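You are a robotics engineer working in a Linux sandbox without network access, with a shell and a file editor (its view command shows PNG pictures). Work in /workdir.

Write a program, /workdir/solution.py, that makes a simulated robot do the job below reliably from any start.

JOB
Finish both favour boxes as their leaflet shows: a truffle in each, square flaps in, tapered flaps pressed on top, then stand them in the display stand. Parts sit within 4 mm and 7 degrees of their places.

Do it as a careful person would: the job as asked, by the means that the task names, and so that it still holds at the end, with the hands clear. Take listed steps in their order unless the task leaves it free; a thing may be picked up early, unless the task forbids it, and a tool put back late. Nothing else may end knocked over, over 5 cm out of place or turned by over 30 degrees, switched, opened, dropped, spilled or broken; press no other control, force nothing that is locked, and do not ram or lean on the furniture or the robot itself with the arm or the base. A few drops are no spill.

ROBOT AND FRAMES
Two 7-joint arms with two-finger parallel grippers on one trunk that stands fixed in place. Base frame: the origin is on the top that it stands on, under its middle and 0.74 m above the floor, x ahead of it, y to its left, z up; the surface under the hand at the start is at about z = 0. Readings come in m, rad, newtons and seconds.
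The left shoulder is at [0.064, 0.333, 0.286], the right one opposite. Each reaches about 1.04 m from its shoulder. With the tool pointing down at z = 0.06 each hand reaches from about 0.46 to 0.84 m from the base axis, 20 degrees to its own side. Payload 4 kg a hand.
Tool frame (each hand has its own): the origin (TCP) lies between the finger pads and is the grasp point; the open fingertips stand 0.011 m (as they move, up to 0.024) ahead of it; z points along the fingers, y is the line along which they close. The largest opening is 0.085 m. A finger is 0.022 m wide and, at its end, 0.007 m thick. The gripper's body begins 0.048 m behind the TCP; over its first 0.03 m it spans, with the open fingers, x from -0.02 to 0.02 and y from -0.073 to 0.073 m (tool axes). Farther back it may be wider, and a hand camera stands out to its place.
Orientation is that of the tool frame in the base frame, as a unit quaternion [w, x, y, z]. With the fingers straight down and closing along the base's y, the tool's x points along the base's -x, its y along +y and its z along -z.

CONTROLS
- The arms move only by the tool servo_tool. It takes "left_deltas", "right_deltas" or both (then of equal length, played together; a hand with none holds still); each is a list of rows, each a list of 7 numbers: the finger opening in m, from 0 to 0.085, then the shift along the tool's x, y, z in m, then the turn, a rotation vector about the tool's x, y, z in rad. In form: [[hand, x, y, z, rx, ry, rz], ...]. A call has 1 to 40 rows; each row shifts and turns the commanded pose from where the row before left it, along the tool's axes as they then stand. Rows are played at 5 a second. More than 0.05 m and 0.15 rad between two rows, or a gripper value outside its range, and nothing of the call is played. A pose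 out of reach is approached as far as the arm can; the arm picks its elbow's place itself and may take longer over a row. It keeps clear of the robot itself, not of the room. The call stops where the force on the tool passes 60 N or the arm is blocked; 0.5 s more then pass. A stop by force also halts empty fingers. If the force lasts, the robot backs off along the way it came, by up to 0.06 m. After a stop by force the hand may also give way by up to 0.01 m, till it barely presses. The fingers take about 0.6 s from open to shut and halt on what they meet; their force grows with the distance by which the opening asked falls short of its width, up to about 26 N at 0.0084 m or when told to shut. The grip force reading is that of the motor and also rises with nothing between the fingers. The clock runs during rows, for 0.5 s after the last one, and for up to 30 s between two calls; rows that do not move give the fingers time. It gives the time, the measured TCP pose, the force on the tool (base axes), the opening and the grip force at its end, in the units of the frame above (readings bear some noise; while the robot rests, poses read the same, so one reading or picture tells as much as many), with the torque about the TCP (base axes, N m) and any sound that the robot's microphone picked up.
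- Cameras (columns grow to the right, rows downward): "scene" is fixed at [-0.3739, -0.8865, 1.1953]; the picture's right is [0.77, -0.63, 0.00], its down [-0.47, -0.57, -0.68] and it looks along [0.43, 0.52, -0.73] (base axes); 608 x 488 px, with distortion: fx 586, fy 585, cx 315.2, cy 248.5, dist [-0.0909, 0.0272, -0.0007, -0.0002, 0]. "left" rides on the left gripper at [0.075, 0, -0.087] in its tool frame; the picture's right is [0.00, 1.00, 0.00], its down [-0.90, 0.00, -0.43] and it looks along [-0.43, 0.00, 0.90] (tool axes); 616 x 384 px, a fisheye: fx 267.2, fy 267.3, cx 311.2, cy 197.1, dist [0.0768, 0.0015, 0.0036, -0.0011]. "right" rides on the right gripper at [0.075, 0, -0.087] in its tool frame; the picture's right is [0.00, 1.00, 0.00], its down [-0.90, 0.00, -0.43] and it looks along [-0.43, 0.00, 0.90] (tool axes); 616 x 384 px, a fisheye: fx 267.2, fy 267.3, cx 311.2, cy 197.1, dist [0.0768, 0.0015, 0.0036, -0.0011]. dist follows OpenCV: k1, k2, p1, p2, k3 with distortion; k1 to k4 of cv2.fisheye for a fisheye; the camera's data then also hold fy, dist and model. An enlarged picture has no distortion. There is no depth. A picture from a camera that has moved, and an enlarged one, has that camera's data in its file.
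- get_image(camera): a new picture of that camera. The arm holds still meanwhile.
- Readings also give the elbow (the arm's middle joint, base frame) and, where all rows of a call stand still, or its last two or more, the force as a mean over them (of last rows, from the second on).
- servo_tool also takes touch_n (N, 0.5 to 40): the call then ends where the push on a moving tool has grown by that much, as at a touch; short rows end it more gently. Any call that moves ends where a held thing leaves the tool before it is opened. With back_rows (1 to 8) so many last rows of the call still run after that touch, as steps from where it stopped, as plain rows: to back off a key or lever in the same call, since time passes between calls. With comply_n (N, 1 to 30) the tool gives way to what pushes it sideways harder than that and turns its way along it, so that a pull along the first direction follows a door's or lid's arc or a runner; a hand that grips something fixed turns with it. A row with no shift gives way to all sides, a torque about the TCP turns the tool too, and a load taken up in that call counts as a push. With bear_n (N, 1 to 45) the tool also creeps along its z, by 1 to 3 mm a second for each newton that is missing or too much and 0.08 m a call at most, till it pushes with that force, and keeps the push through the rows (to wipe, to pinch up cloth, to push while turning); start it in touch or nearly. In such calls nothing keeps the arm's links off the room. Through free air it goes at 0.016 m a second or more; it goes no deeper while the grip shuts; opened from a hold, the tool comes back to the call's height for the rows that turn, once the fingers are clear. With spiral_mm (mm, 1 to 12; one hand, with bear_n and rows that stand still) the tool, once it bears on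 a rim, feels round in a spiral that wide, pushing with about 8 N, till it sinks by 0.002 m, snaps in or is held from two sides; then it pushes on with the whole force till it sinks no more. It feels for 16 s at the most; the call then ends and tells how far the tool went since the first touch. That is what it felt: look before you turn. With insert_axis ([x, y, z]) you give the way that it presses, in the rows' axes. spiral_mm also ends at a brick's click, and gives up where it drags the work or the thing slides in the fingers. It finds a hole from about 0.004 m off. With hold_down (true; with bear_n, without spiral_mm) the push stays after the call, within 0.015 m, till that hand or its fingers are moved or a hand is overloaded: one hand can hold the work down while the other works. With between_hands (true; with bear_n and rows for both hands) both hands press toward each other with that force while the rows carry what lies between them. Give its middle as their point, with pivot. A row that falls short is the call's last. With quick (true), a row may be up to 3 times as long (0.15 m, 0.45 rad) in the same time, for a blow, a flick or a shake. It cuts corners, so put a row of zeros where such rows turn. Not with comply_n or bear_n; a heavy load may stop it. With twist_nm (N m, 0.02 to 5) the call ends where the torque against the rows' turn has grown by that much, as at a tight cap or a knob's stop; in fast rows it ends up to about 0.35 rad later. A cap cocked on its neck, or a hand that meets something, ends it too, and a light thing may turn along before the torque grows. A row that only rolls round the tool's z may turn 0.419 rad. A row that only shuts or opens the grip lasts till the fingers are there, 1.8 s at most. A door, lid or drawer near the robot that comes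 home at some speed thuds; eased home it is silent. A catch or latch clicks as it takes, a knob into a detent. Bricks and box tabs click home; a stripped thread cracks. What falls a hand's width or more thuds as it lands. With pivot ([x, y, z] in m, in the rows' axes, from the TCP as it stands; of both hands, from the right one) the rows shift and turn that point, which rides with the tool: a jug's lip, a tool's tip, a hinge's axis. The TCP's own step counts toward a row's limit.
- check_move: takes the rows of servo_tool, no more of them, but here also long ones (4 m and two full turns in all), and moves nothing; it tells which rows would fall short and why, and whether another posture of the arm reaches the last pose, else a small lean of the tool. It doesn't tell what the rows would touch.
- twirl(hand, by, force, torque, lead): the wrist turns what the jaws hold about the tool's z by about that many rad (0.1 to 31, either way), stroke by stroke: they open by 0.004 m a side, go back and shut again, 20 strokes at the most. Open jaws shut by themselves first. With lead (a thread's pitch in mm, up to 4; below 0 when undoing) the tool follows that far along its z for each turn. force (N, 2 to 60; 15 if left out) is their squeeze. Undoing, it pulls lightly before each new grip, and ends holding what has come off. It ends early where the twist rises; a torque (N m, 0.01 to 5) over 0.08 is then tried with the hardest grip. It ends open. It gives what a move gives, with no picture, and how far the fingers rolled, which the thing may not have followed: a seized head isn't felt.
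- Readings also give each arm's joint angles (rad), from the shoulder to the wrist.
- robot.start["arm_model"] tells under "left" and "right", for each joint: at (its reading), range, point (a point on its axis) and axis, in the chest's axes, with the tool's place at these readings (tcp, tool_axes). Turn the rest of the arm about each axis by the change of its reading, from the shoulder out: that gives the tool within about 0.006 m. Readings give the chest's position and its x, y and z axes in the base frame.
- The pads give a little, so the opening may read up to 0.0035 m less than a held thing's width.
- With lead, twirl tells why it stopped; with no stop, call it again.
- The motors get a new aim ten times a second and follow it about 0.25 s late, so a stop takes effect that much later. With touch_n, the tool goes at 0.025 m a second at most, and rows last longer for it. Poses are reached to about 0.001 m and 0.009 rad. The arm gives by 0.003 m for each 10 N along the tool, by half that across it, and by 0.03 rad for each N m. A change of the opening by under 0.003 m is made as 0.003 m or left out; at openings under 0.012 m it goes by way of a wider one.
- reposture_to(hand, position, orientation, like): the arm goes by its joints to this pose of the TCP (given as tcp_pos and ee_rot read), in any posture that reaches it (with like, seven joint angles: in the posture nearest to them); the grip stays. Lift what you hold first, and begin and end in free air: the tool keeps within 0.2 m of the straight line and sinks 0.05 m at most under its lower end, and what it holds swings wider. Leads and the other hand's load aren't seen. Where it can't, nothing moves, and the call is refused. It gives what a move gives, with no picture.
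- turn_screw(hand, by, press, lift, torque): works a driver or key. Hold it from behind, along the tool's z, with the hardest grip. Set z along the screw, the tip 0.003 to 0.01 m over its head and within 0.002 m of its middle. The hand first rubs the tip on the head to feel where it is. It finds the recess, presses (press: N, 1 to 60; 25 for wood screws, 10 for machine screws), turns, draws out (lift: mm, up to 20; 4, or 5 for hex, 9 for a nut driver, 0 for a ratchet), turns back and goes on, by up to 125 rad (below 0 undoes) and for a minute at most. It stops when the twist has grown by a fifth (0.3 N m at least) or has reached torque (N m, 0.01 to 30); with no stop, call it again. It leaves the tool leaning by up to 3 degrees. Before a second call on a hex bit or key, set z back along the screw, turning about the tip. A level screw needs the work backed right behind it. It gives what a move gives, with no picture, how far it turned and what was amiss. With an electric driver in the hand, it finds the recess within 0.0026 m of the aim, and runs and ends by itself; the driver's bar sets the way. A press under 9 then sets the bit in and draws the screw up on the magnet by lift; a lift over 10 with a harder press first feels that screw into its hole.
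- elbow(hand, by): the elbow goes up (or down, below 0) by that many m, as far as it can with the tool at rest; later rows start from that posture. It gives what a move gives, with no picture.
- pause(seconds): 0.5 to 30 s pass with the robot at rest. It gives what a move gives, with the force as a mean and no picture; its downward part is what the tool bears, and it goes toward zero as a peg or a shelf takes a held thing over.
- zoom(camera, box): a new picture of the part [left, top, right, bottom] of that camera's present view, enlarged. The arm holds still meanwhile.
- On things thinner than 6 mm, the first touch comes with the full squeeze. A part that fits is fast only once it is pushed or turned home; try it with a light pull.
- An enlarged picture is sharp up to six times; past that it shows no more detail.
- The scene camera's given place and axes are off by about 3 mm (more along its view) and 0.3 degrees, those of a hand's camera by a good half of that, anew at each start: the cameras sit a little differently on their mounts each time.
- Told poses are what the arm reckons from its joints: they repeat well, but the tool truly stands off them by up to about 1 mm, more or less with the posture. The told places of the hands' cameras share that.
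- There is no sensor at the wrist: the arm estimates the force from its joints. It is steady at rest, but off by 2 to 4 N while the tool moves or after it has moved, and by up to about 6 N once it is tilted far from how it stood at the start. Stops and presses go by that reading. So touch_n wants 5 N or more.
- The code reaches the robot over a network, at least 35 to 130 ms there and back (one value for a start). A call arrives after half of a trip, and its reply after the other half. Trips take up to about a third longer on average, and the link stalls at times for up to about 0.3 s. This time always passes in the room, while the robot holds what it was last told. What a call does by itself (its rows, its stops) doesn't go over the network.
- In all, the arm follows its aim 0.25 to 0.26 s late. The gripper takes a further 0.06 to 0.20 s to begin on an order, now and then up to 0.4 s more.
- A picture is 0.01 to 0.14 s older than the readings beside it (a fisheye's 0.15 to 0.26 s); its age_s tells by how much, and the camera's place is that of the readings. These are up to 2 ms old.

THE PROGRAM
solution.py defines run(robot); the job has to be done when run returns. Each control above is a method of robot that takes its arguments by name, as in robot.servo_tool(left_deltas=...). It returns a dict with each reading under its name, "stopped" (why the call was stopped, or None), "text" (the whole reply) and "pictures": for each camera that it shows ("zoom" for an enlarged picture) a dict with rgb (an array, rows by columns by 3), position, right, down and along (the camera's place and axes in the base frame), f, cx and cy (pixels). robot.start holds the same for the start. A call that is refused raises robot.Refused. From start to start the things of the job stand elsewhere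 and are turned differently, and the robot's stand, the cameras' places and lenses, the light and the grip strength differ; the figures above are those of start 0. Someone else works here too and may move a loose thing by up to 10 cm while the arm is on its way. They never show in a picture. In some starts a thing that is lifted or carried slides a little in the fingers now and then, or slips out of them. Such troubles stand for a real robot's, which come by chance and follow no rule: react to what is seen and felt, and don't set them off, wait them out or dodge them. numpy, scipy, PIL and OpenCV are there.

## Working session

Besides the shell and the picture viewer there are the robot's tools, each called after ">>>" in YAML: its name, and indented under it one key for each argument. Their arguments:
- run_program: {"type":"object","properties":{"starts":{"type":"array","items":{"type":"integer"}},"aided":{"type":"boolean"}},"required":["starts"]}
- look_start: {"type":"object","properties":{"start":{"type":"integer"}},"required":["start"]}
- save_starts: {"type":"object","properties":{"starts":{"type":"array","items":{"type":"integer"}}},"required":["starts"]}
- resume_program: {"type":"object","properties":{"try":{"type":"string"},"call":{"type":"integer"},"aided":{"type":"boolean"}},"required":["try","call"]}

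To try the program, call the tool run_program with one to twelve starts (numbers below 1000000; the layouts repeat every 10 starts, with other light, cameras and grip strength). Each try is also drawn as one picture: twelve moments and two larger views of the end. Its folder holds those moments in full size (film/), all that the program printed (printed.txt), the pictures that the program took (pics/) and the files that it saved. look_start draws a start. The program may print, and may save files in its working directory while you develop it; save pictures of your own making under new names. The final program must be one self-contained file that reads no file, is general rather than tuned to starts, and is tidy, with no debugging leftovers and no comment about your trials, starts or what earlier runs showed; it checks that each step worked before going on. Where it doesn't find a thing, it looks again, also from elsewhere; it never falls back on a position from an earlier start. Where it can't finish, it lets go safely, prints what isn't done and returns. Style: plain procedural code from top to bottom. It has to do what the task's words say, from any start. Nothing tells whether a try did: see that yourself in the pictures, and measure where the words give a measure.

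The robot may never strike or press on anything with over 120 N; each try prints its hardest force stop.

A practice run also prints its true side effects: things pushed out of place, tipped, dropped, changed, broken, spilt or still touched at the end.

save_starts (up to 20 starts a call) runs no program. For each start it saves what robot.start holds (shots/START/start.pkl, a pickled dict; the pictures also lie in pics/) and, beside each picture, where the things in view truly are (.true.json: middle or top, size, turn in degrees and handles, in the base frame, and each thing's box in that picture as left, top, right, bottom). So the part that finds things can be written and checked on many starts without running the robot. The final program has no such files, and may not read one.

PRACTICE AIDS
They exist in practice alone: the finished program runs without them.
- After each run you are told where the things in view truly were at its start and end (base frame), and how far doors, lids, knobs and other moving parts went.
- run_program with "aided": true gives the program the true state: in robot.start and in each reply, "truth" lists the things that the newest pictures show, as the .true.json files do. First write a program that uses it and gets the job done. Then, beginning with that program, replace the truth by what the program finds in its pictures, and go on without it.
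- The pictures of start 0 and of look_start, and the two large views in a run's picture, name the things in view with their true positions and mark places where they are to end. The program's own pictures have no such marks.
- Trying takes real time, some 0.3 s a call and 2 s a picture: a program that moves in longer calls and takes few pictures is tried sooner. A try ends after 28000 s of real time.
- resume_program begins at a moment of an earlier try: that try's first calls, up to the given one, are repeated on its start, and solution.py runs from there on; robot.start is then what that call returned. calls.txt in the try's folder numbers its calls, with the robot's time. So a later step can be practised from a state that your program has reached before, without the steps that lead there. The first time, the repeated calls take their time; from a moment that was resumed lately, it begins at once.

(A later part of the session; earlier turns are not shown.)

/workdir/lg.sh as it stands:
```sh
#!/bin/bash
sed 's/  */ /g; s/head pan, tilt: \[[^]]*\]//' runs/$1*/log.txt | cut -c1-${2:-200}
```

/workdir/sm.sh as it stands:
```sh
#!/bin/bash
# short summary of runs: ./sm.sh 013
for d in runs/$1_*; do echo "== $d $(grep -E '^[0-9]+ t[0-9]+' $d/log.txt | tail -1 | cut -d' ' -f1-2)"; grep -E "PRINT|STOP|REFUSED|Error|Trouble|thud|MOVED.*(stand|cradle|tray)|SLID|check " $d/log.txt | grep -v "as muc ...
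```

>>> run_program:
  starts: [37,34,42,46]
  aided: true

```text
start 37: the program ran to its end; ended at 345 s after 216 calls; force stops 0; side effects: none; picture: runs/015_start37/film.png
truly, at the start (base frame, m): display stand middle [0.206, -0.187, 0.011], turned -90.0 degrees; favour box middle [0.107, 0.173, 0.07], turned -87.0 degrees; wrapped truffle middle [0.094, -0.166, 0.015], turned -50.0 degrees; favour box middle [0.114, 0.043, 0.07], turned -87.0 degrees; wrapped truffle middle [0.094, -0.225, 0.015], turned -10.0 degrees; favour box leaflet middle [0.426, 0.004, 0.133], turned -84.0 degrees; second favour box back square flap middle [0.133, 0.027, 0.143], turned to 6.0 degrees (shut 90.0, open 6.0); second favour box back tapered flap middle [0.135, 0.064, 0.143], turned to -15.0 degrees (shut 90.0, open -15.0); second favour box front tapered flap middle [0.097, 0.022, 0.144], turned to -16.0 degrees (shut 90.0, open -16.0); second favour box front square flap middle [0.098, 0.058, 0.144], turned to 5.0 degrees (shut 90.0, open 5.0); folded cream t-shirt middle [0.312, -0.655, 0.031], turned -89.0 degrees; folded cream t-shirt middle [0.315, -0.651, 0.01], turned -91.0 degrees; first favour box back square flap middle [0.126, 0.157, 0.143], turned to 6.0 degrees (shut 90.0, open 6.0); first favour box back tapered flap middle [0.127, 0.194, 0.143], turned to -15.0 degrees (shut 90.0, open -15.0); first favour box front tapered flap middle [0.09, 0.152, 0.144], turned to -16.0 degrees (shut 90.0, open -16.0); first favour box front square flap middle [0.091, 0.188, 0.144], turned to 5.0 degrees (shut 90.0, open 5.0)
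truly, at the end (base frame, m): display stand middle [0.206, -0.187, 0.011], turned -90.0 degrees; favour box middle [0.205, -0.123, 0.073], turned 90.0 degrees; favour box middle [0.205, -0.252, 0.073], turned 90.0 degrees; wrapped truffle middle [0.204, -0.236, 0.023], turned -54.0 degrees; folded cream t-shirt middle [0.312, -0.655, 0.031], turned -89.0 degrees; folded cream t-shirt middle [0.315, -0.651, 0.01], turned -91.0 degrees
truly, parts that move: second favour box back square flap turns from 90 (shut) to 6 (open) degrees: 6 at the start, 6 to 90.1 on the way, 89.6 at the end; second favour box back tapered flap turns from 90 (shut) to -15 (open) degrees: -15 at the start, -16.3 to 89.9 on the way, 89.7 at the end; second favour box front tapered flap turns from 90 (shut) to -16 (open) degrees: -16 at the start, -16 to 90.4 on the way, 89.7 at the end; second favour box front square flap turns from 90 (shut) to 5 (open) degrees: 5 at the start, 5 to 91 on the way, 90.7 at the end; first favour box back square flap turns from 90 (shut) to 6 (open) degrees: 6 at the start, 6 to 90.2 on the way, 89.6 at the end; first favour box back tapered flap turns from 90 (shut) to -15 (open) degrees: -15 at the start, -15 to 90 on the way, 89.7 at the end; first favour box front tapered flap turns from 90 (shut) to -16 (open) degrees: -16 at the start, -16 to 90.4 on the way, 89.7 at the end; first favour box front square flap turns from 90 (shut) to 5 (open) degrees: 5 at the start, 5 to 91 on the way, 90.7 at the end
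Both boxes are filled, closed and standing in the stand.

start 34: the program ran to its end; ended at 348 s after 216 calls; force stops 0; side effects: none; picture: runs/015_start34/film.png
truly, at the start (base frame, m): display stand middle [0.247, -0.251, 0.011], turned -83.0 degrees; favour box middle [0.152, 0.176, 0.07], turned -93.0 degrees; wrapped truffle middle [0.031, -0.179, 0.015], turned 20.0 degrees; favour box middle [0.146, 0.046, 0.07], turned -93.0 degrees; wrapped truffle middle [0.114, -0.265, 0.011], turned -160.0 degrees; favour box leaflet middle [0.444, -0.047, 0.133], turned -94.0 degrees; second favour box back square flap middle [0.164, 0.029, 0.143], turned to 6.0 degrees (shut 90.0, open 6.0); second favour box back tapered flap middle [0.169, 0.065, 0.143], turned to -15.0 degrees (shut 90.0, open -15.0); second favour box front tapered flap middle [0.127, 0.027, 0.144], turned to -16.0 degrees (shut 90.0, open -16.0); folded cream t-shirt middle [0.312, -0.655, 0.031], turned -89.0 degrees; second favour box front square flap middle [0.132, 0.063, 0.144], turned to 5.0 degrees (shut 90.0, open 5.0); folded cream t-shirt middle [0.315, -0.651, 0.01], turned -91.0 degrees; first favour box back square flap middle [0.17, 0.159, 0.143], turned to 6.0 degrees (shut 90.0, open 6.0); first favour box back tapered flap middle [0.175, 0.195, 0.143], turned to -15.0 degrees (shut 90.0, open -15.0); first favour box front tapered flap middle [0.133, 0.157, 0.144], turned to -16.0 degrees (shut 90.0, open -16.0); first favour box front square flap middle [0.138, 0.193, 0.144], turned to 5.0 degrees (shut 90.0, open 5.0)
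truly, at the end (base frame, m): display stand middle [0.247, -0.251, 0.011], turned -83.0 degrees; favour box middle [0.24, -0.187, 0.073], turned 97.0 degrees; favour box middle [0.255, -0.316, 0.073], turned 97.0 degrees; wrapped truffle middle [0.252, -0.299, 0.024], turned 167.0 degrees; folded cream t-shirt middle [0.312, -0.655, 0.031], turned -89.0 degrees; folded cream t-shirt middle [0.315, -0.651, 0.01], turned -91.0 degrees
truly, parts that move: second favour box back square flap turns from 90 (shut) to 6 (open) degrees: 6 at the start, 6 to 91 on the way, 90.7 at the end; second favour box back tapered flap turns from 90 (shut) to -15 (open) degrees: -15 at the start, -15.1 to 90.4 on the way, 89.7 at the end; second favour box front tapered flap turns from 90 (shut) to -16 (open) degrees: -16 at the start, -16.4 to 89.9 on the way, 89.7 at the end; second favour box front square flap turns from 90 (shut) to 5 (open) degrees: 5 at the start, 5 to 90.1 on the way, 89.6 at the end; first favour box back square flap turns from 90 (shut) to 6 (open) degrees: 6 at the start, 6 to 91 on the way, 90.7 at the end; first favour box back tapered flap turns from 90 (shut) to -15 (open) degrees: -15 at the start, -17 to 90.3 on the way, 89.7 at the end; first favour box front tapered flap turns from 90 (shut) to -16 (open) degrees: -16 at the start, -18.2 to 89.9 on the way, 89.7 at the end; first favour box front square flap turns from 90 (shut) to 5 (open) degrees: 5 at the start, 5 to 90.1 on the way, 89.6 at the end
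Both boxes are filled, closed and standing in the stand.

start 42: the program ran to its end; ended at 342 s after 216 calls; force stops 0; side effects: none; picture: runs/015_start42/film.png
truly, at the start (base frame, m): display stand middle [0.249, -0.17, 0.011], turned -91.0 degrees; favour box middle [0.122, 0.191, 0.07], turned -94.0 degrees; wrapped truffle middle [0.117, -0.179, 0.015], turned -80.0 degrees; favour box middle [0.113, 0.061, 0.07], turned -94.0 degrees; wrapped truffle middle [0.118, -0.231, 0.015], turned -156.0 degrees; favour box leaflet middle [0.44, -0.027, 0.133], turned -89.0 degrees; second favour box back square flap middle [0.13, 0.044, 0.143], turned to 6.0 degrees (shut 90.0, open 6.0); second favour box back tapered flap middle [0.136, 0.079, 0.143], turned to -15.0 degrees (shut 90.0, open -15.0); second favour box front tapered flap middle [0.093, 0.042, 0.144], turned to -16.0 degrees (shut 90.0, open -16.0); second favour box front square flap middle [0.099, 0.079, 0.144], turned to 5.0 degrees (shut 90.0, open 5.0); first favour box back square flap middle [0.139, 0.173, 0.143], turned to 6.0 degrees (shut 90.0, open 6.0); folded cream t-shirt middle [0.312, -0.655, 0.031], turned -89.0 degrees; first favour box back tapered flap middle [0.145, 0.209, 0.143], turned to -15.0 degrees (shut 90.0, open -15.0); folded cream t-shirt middle [0.315, -0.651, 0.01], turned -91.0 degrees; first favour box front square flap middle [0.108, 0.208, 0.144], turned to 5.0 degrees (shut 90.0, open 5.0); box cradle middle [0.116, 0.126, 0.029], turned -94.0 degrees
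truly, at the end (base frame, m): display stand middle [0.249, -0.17, 0.011], turned -91.0 degrees; favour box middle [0.249, -0.106, 0.073], turned 89.0 degrees; favour box middle [0.247, -0.235, 0.073], turned 89.0 degrees; wrapped truffle middle [0.249, -0.222, 0.023], turned 127.0 degrees; folded cream t-shirt middle [0.312, -0.655, 0.031], turned -89.0 degrees; folded cream t-shirt middle [0.315, -0.651, 0.01], turned -91.0 degrees
truly, parts that move: second favour box back square flap turns from 90 (shut) to 6 (open) degrees: 6 at the start, 6 to 90.1 on the way, 89.6 at the end; second favour box back tapered flap turns from 90 (shut) to -15 (open) degrees: -15 at the start, -15 to 90 on the way, 89.7 at the end; second favour box front tapered flap turns from 90 (shut) to -16 (open) degrees: -16 at the start, -16 to 90.4 on the way, 89.7 at the end; second favour box front square flap turns from 90 (shut) to 5 (open) degrees: 5 at the start, 5 to 91 on the way, 90.7 at the end; first favour box back square flap turns from 90 (shut) to 6 (open) degrees: 6 at the start, 6 to 91 on the way, 89.7 at the end; first favour box back tapered flap turns from 90 (shut) to -15 (open) degrees: -15 at the start, -20 to 90.5 on the way, 89.7 at the end; first favour box front square flap turns from 90 (shut) to 5 (open) degrees: 5 at the start, 5 to 91 on the way, 89.7 at the end; first favour box front tapered flap turns from 90 (shut) to -16 (open) degrees: -16 at the start, -16 to 89.7 on the way, 89.6 at the end
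Both boxes are filled, closed and standing in the stand.

start 46: the program ran to its end; ended at 352 s after 217 calls; force stops 0; side effects: none; picture: runs/015_start46/film.png
truly, at the start (base frame, m): display stand middle [0.211, -0.264, 0.011], turned 86.0 degrees; favour box middle [0.152, 0.177, 0.07], turned -93.0 degrees; wrapped truffle middle [0.045, -0.166, 0.015], turned -62.0 degrees; favour box middle [0.144, 0.047, 0.07], turned -93.0 degrees; wrapped truffle middle [0.057, -0.224, 0.015], turned 151.0 degrees; favour box leaflet middle [0.418, -0.022, 0.133], turned -82.0 degrees; second favour box back square flap middle [0.162, 0.029, 0.143], turned to 6.0 degrees (shut 90.0, open 6.0); second favour box back tapered flap middle [0.167, 0.065, 0.143], turned to -15.0 degrees (shut 90.0, open -15.0); folded cream t-shirt middle [0.312, -0.655, 0.031], turned -89.0 degrees; folded cream t-shirt middle [0.315, -0.651, 0.01], turned -91.0 degrees; second favour box front tapered flap middle [0.125, 0.028, 0.144], turned to -16.0 degrees (shut 90.0, open -16.0); second favour box front square flap middle [0.131, 0.064, 0.144], turned to 5.0 degrees (shut 90.0, open 5.0); first favour box back square flap middle [0.169, 0.159, 0.143], turned to 6.0 degrees (shut 90.0, open 6.0); first favour box back tapered flap middle [0.175, 0.195, 0.143], turned to -15.0 degrees (shut 90.0, open -15.0); first favour box front tapered flap middle [0.133, 0.158, 0.144], turned to -16.0 degrees (shut 90.0, open -16.0); first favour box front square flap middle [0.138, 0.194, 0.144], turned to 5.0 degrees (shut 90.0, open 5.0)
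truly, at the end (base frame, m): display stand middle [0.211, -0.264, 0.011], turned 86.0 degrees; favour box middle [0.216, -0.2, 0.073], turned 86.0 degrees; favour box middle [0.206, -0.329, 0.073], turned 86.0 degrees; wrapped truffle middle [0.208, -0.313, 0.023], turned -112.0 degrees; folded cream t-shirt middle [0.312, -0.655, 0.031], turned -89.0 degrees; folded cream t-shirt middle [0.315, -0.651, 0.01], turned -91.0 degrees
truly, parts that move: second favour box back square flap turns from 90 (shut) to 6 (open) degrees: 6 at the start, 6 to 90.1 on the way, 89.6 at the end; second favour box back tapered flap turns from 90 (shut) to -15 (open) degrees: -15 at the start, -15 to 90 on the way, 89.7 at the end; second favour box front tapered flap turns from 90 (shut) to -16 (open) degrees: -16 at the start, -16 to 90.4 on the way, 89.7 at the end; second favour box front square flap turns from 90 (shut) to 5 (open) degrees: 5 at the start, 5 to 91 on the way, 90.7 at the end; first favour box back square flap turns from 90 (shut) to 6 (open) degrees: 6 at the start, 6 to 90.1 on the way, 89.6 at the end; first favour box back tapered flap turns from 90 (shut) to -15 (open) degrees: -15 at the start, -15 to 90 on the way, 89.7 at the end; first favour box front tapered flap turns from 90 (shut) to -16 (open) degrees: -16 at the start, -16.2 to 90.3 on the way, 89.7 at the end; first favour box front square flap turns from 90 (shut) to 5 (open) degrees: 5 at the start, 5 to 91 on the way, 90.7 at the end
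Both boxes are filled, closed and standing in the stand.
```

```bash
cd /workdir; ./sm.sh 015; ./lg.sh 015_start42 110 | grep -E "^[0-9]+ t" | awk 'NR<12' ; ./lg.sh 015_start42 110 | grep -E "^[0-9]+ t" | tail -36
```

```text
== runs/015_start34 216 t348
 held SLID 41 left [-5.4 1.4 1.1] [-0.1 2.7 0.2] match 0.96 err base [-1. -1.3 -2.3] mouth [-0.8 -2. -2.4] roll 0.6 [89.6, 90.7, 89.6, 89.6]
 held SLID 43 left [-5.1 1.9 1.2] [-0.1 2.7 0.2] match 0.96 err base [-1.4 -1.7 -2.4] mouth [-1.3 -1. -2.4] roll 0.7 [89.6, 90.7, 89.6, 89.6]
== runs/015_start37 216 t345
== runs/015_start42 216 t342
== runs/015_start46 217 t352
55 check left hand would fall short: row 4 (row 4: the arm would meet the robot's body; short by 0.
 held SLID 32 left [-3.9 1.2 3.1] [0.2 1.5 0.3] match 0.89 err base [-0.3 0.1 -5.7] mouth [-0.9 -1.2 -5.7] roll -0.1 [90.7, 89.6, 89.6, 89.6]
 held SLID 41 left [-4.3 1.3 3.2] [0.2 0.9 0.5] match 0.91 err base [-0.5 0.4 -5.6] mouth [-1.4 0.1 -5.6] roll -0.0 [90.7, 89.6, 89.6, 89.6]
 held SLID 43 left [-4.6 1. 3.5] [0.3 1. 0.6] match 0.93 err base [-0.2 0.3 -5.8] mouth [-1.5 -0.3 -5.8] roll 0.0 [90.7, 89.6, 89.6, 89.6]
1 t2 r [ 249.4 -493. 379.7] F [3.2 0.4 0.1] w85.3 g0 [ 0.1 -0.2 0.6 1.8 0.1 1.5 -2.6]
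3 t8 r [ 220.1 -650. 349.8] F [-0.6 -0.2 0. ] w85.3 g0 [ 0.9 -0.3 1.7 1.6 0.3 1.5 -0.8]
4 t13 r [ 219.5 -650.1 350.3] F [1.4 0. 1.3] w85.3 g0 [-0.8 0.1 0.4 1.6 -0. 1.4 -0.4]
5 t15 l [250.1 -36.8 380.1] F [-2.6 0. 1.6] w85.3 g0 [ 0.9 0.3 -0.3 1.3 0.1 1.6 2. ]
7 t20 l [259.9 519.4 380. ] F [ 0.1 -0.5 -0.5] w85.3 g0 [ 0.1 -0.1 0.7 1.7 0.1 1.5 1.7]
8 t23 l [259.9 520.2 380.3] F [-3.1 -2. -0.8] w85.3 g0 [-0.7 -0.1 0.1 1.7 0. 1.5 1.8]
10 t28 l [230.2 -20.3 328.7] F [-3.3 1.4 0. ] w85.3 g0 [ 0. 0. -0.9 1.8 -0.2 1. 0.7]
13 t32 l [239.9 110.2 298.9] F [-0.2 -2.1 1.8] w85.3 g0 [-0. -0. -0.9 1.9 -0. 1.3 2.1]
18 t38 l [124.2 40.6 203.9] F [ 1.5 -1.3 -1.6] w85.3 g0 [ 0.5 0.2 -0.9 2.1 0.2 0.9 -0.7]
21 t43 l [191. 60.3 205.1] F [-1.7 -1.2 -0.8] w85.3 g0 [ 0. 0.5 -1.5 2.1 0.6 1.1 1.1]
24 t46 l [198.4 190.2 204.9] F [-0.3 -1.1 2.5] w35.7 g0 [-0.6 0.6 -2. 2.3 0.6 1.2 1.2]
163 t257 l [ 251. -196.4 201.3] F [-1.3 1.2 0.2] w1.2 g20 [ 0.6 0.6 -0.8 1.6 0.5 0.8 0.1]
166 t258 l [ 247.9 -208.1 165.4] F [-1.5 0.6 1.3] w1.2 g21 [ 0.7 0.7 -0.7 1.6 0.5 0.7 0. ]
169 t260 l [ 247.1 -233.3 159.4] F [-1.9 0.9 1.5] w1.2 g20 [ 0.8 0.7 -0.7 1.6 0.5 0.7 0. ]
170 t263 l [ 247.3 -232.8 140.4] F [-1.1 -0.7 1.6] w1.2 g21 [ 0.8 0.7 -0.7 1.6 0.5 0.6 -0. ] stopped in row 13
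171 t265 l [ 247.3 -232.9 140.3] F [-1. -1.1 0.9] w30.1 g0 [ 0.8 0.7 -0.7 1.6 0.5 0.6 -0. ]
172 t266 l [ 247.3 -232.9 199.8] F [-2.2 0. -0.6] w30.1 g0 [ 0.7 0.7 -0.7 1.5 0.5 0.8 0. ]
174 t269 l [ 249.2 -233.1 379.8] F [-3.8 -0.9 3. ] w30.1 g0 [ 0.8 0.6 -0.8 1.1 0.3 1.3 0.1]
176 t274 l [255. 520.1 379.1] F [-1.9 -2.4 0.3] w30.1 g0 [-0.7 -0.1 0.1 1.7 0. 1.5 1.8]
177 t275 l [260.6 520.1 379.9] F [-1.7 -0.3 0.3] w30.1 g0 [-0.7 -0.1 0.1 1.7 0. 1.5 1.8]
179 t281 r [116.3 189. 202. ] F [-2.3 0.8 1.4] w85.3 g0 [ 1.1 0.7 -0.6 1.4 0.4 1.2 -2.6]
181 t285 r [116.7 189.1 127.6] F [0. 0.2 1.6] w70.4 g0 [ 1.1 0.8 -0.6 1.5 0.5 1. -2.7]
182 t287 r [117.2 189.6 128.2] F [ 0. -0.1 1.8] w53.3 g16 [ 1.1 0.8 -0.6 1.5 0.5 1. -2.7]
183 t289 r [116.4 189. 159.7] F [ 0. -0.6 -1.6] w53.3 g16 [ 1.1 0.7 -0.6 1.4 0.4 1.1 -2.7]
184 t290 r [115.8 189.1 279.8] F [-0.1 -0.3 -1.4] w53.3 g16 [ 1.1 0.6 -0.6 1.2 0.4 1.4 -2.6]
186 t296 r [320.5 -26.7 460.6] F [-1.1 -1. 1.6] w53.3 g16 [-0. 0.3 -0. 2.4 -1.6 1.7 0.3]
187 t298 r [320.5 -26.6 460.3] F [-0.7 -1.4 1.5] w53.3 g16 [-0. 0.3 -0. 2.4 -1.6 1.7 0.3]
188 t303 l [318.3 158.4 469.3] F [-2.3 -0.7 -1.2] w40.0 g0 [-0.6 0.3 -0.1 2.3 -1.2 1.9 2.6]
191 t304 l [326. 125.2 473.1] F [-5.1 -1.1 0.2] w30.1 g0 [-0.5 0.3 -0.2 2.3 -1.3 1.9 2.6]
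192 t306 l [324.4 96.2 477.9] F [-2.9 -0.7 1.5] w30.1 g0 [-0.4 0.3 -0.2 2.3 -1.4 1.8 2.6]
193 t307 l [324.5 96.1 477.9] F [-3. -1.2 1.2] w1.2 g20 [-0.4 0.3 -0.2 2.3 -1.4 1.8 2.6]
194 t309 r [320.2 -26.7 460.2] F [-0.3 -1.4 1.9] w80.0 g0 [-0. 0.3 -0. 2.4 -1.6 1.7 0.3]
195 t310 r [319.8 -85.9 449.7] F [0.7 0.2 2.9] w80.3 g0 [-0.2 0.3 0. 2.4 -1.4 1.8 0.4]
196 t314 r [ 300.7 -400.2 380.5] F [ 0.2 0.7 -0.4] w80.3 g0 [-0.3 -0.1 0. 1.8 0. 1.5 -0.8]
197 t316 r [ 250.3 -400.2 380. ] F [ 1.9 -0.4 1.3] w80.3 g0 [-0.3 -0.3 0. 1.8 0. 1.6 -0.7]
199 t319 r [ 220.3 -650.5 350.2] F [1.6 0.2 0.7] w80.3 g0 [-0.7 0.1 0.5 1.6 -0.1 1.4 -0.4]
200 t320 r [ 219.5 -650.1 350. ] F [1.2 0. 0.5] w80.3 g0 [-0.8 0.1 0.4 1.6 -0. 1.4 -0.4]
201 t323 l [229.2 -19.6 329.9] F [-2.9 2. 2.2] w1.2 g20 [-0.1 0. -1.1 1.8 -0.2 1. 0.7]
202 t325 l [251.7 -64.7 202. ] F [ 1. -1.2 -0.1] w1.2 g21 [ 0.3 0.4 -0.9 2. 0.2 0.6 0.3]
205 t327 l [250.1 -76.9 164.2] F [-0.8 0.7 1.4] w1.2 g21 [ 0.4 0.5 -0.8 2. 0.3 0.5 0.2]
208 t328 l [ 249.6 -101.3 158.4] F [-2.2 0.8 0.7] w1.2 g21 [ 0.5 0.5 -0.7 2. 0.4 0.5 0.2]
209 t332 l [ 249.5 -101.9 138.9] F [-1.9 1.6 3.1] w1.2 g21 [ 0.5 0.5 -0.7 2. 0.4 0.4 0.2] stopped in row 12 (l
210 t333 l [ 249.5 -102. 138.9] F [-2.2 1.5 2.7] w30.1 g0 [ 0.5 0.5 -0.7 2. 0.4 0.4 0.2]
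211 t335 l [ 249.6 -100.8 200.2] F [ 0.2 -2. 1.2] w30.1 g0 [ 0.4 0.4 -0.8 1.9 0.3 0.6 0.2]
213 t337 l [ 249.9 -101.4 380.4] F [-1.6 -1.5 0.5] w30.1 g0 [ 0.3 0.3 -0.9 1.5 0.1 1.2 0.4]
215 t342 l [260.3 519.6 379.8] F [-0.5 -1.8 -0.5] w30.1 g0 [-0.7 -0.1 0.1 1.7 0. 1.5 1.8]
216 t342 l [260.2 519.6 379.8] F [-0.5 -1.6 -0.4] w30.1 g0 [-0.7 -0.1 0.1 1.7 0. 1.5 1.8]
```

View /workdir/runs/015_start42/film.png

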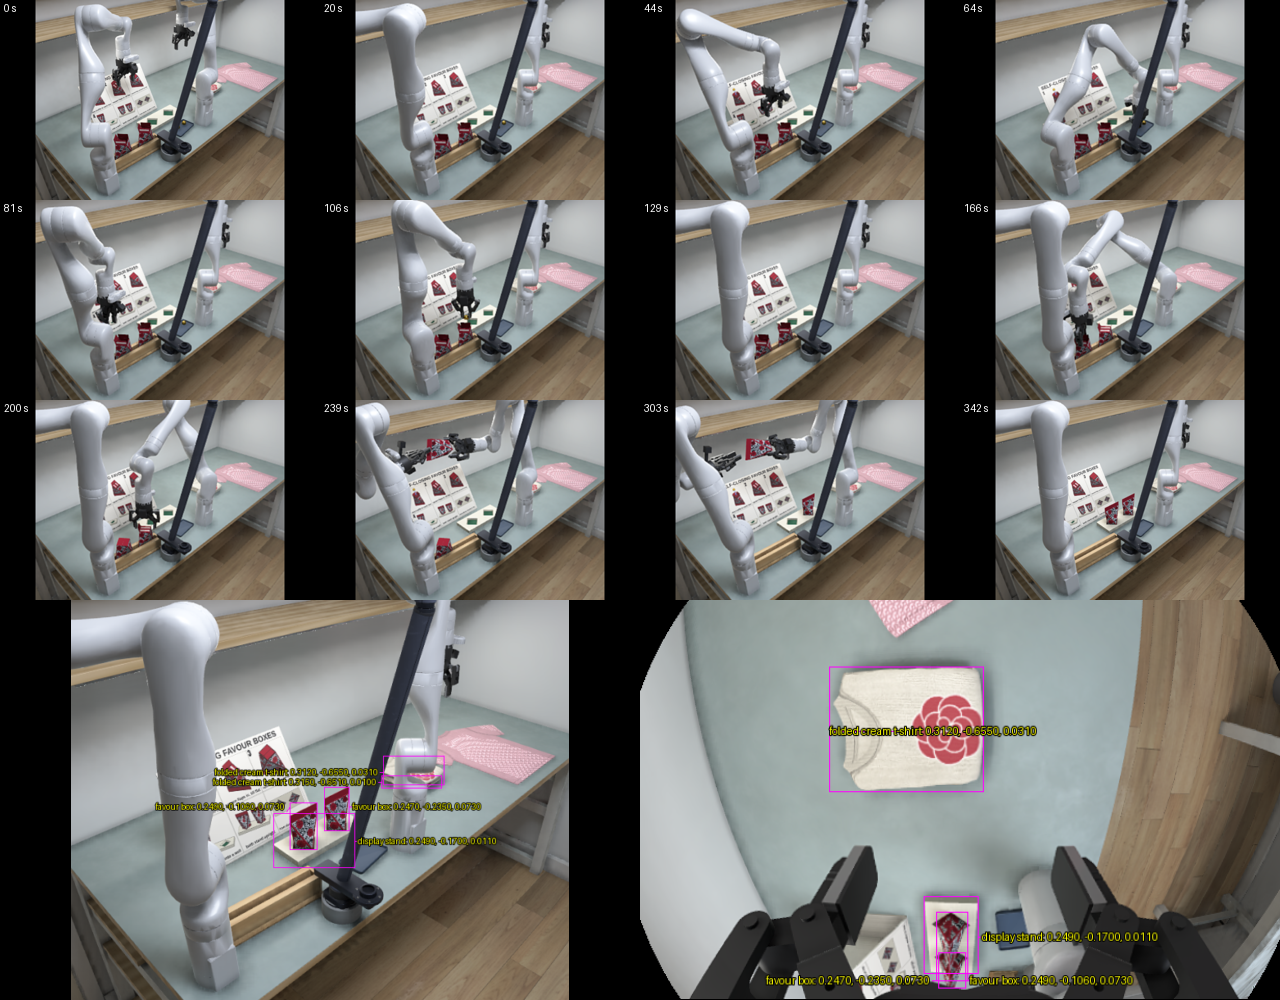

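```bash
cd /workdir && ls && cat mk2.sh && wc -l p0.py p1.py p2.py dev.py
```

```text
a1.py
cams.pkl
dev.py
dv.py
e1.py
e2.py
e3.py
e4.py
e5.py
e6.py
inside.pkl
lg.sh
lib.py
mk.sh
mk2.sh
mont.py
p0.py
p0_v1.py
p1.py
p1_v1.py
p2.py
p2_v1.py
pics
prog.py
runs
shots
sm.sh
solution.py
start0
t1.py
t2.py
t3.py
t4.py
t5.py
t6.py
t7.py
t8.py
t9.py
v.png
vt.py
#!/bin/bash
# ./mk2.sh dev -> with logging hooks ; ./mk2.sh -> final
python3 - "$1" <<'P'
import sys
a=open('p1.py').read(); s=a+open('p0.py').read()+open('p2.py').read()
open('prog.py','w').write(s)
open('solution.py','w').write(s+(open('dev.py').read() if sys.argv[1]=='dev' else ''))
P
   35 p0.py
  448 p1.py
  568 p2.py
   81 dev.py
 1132 total
```

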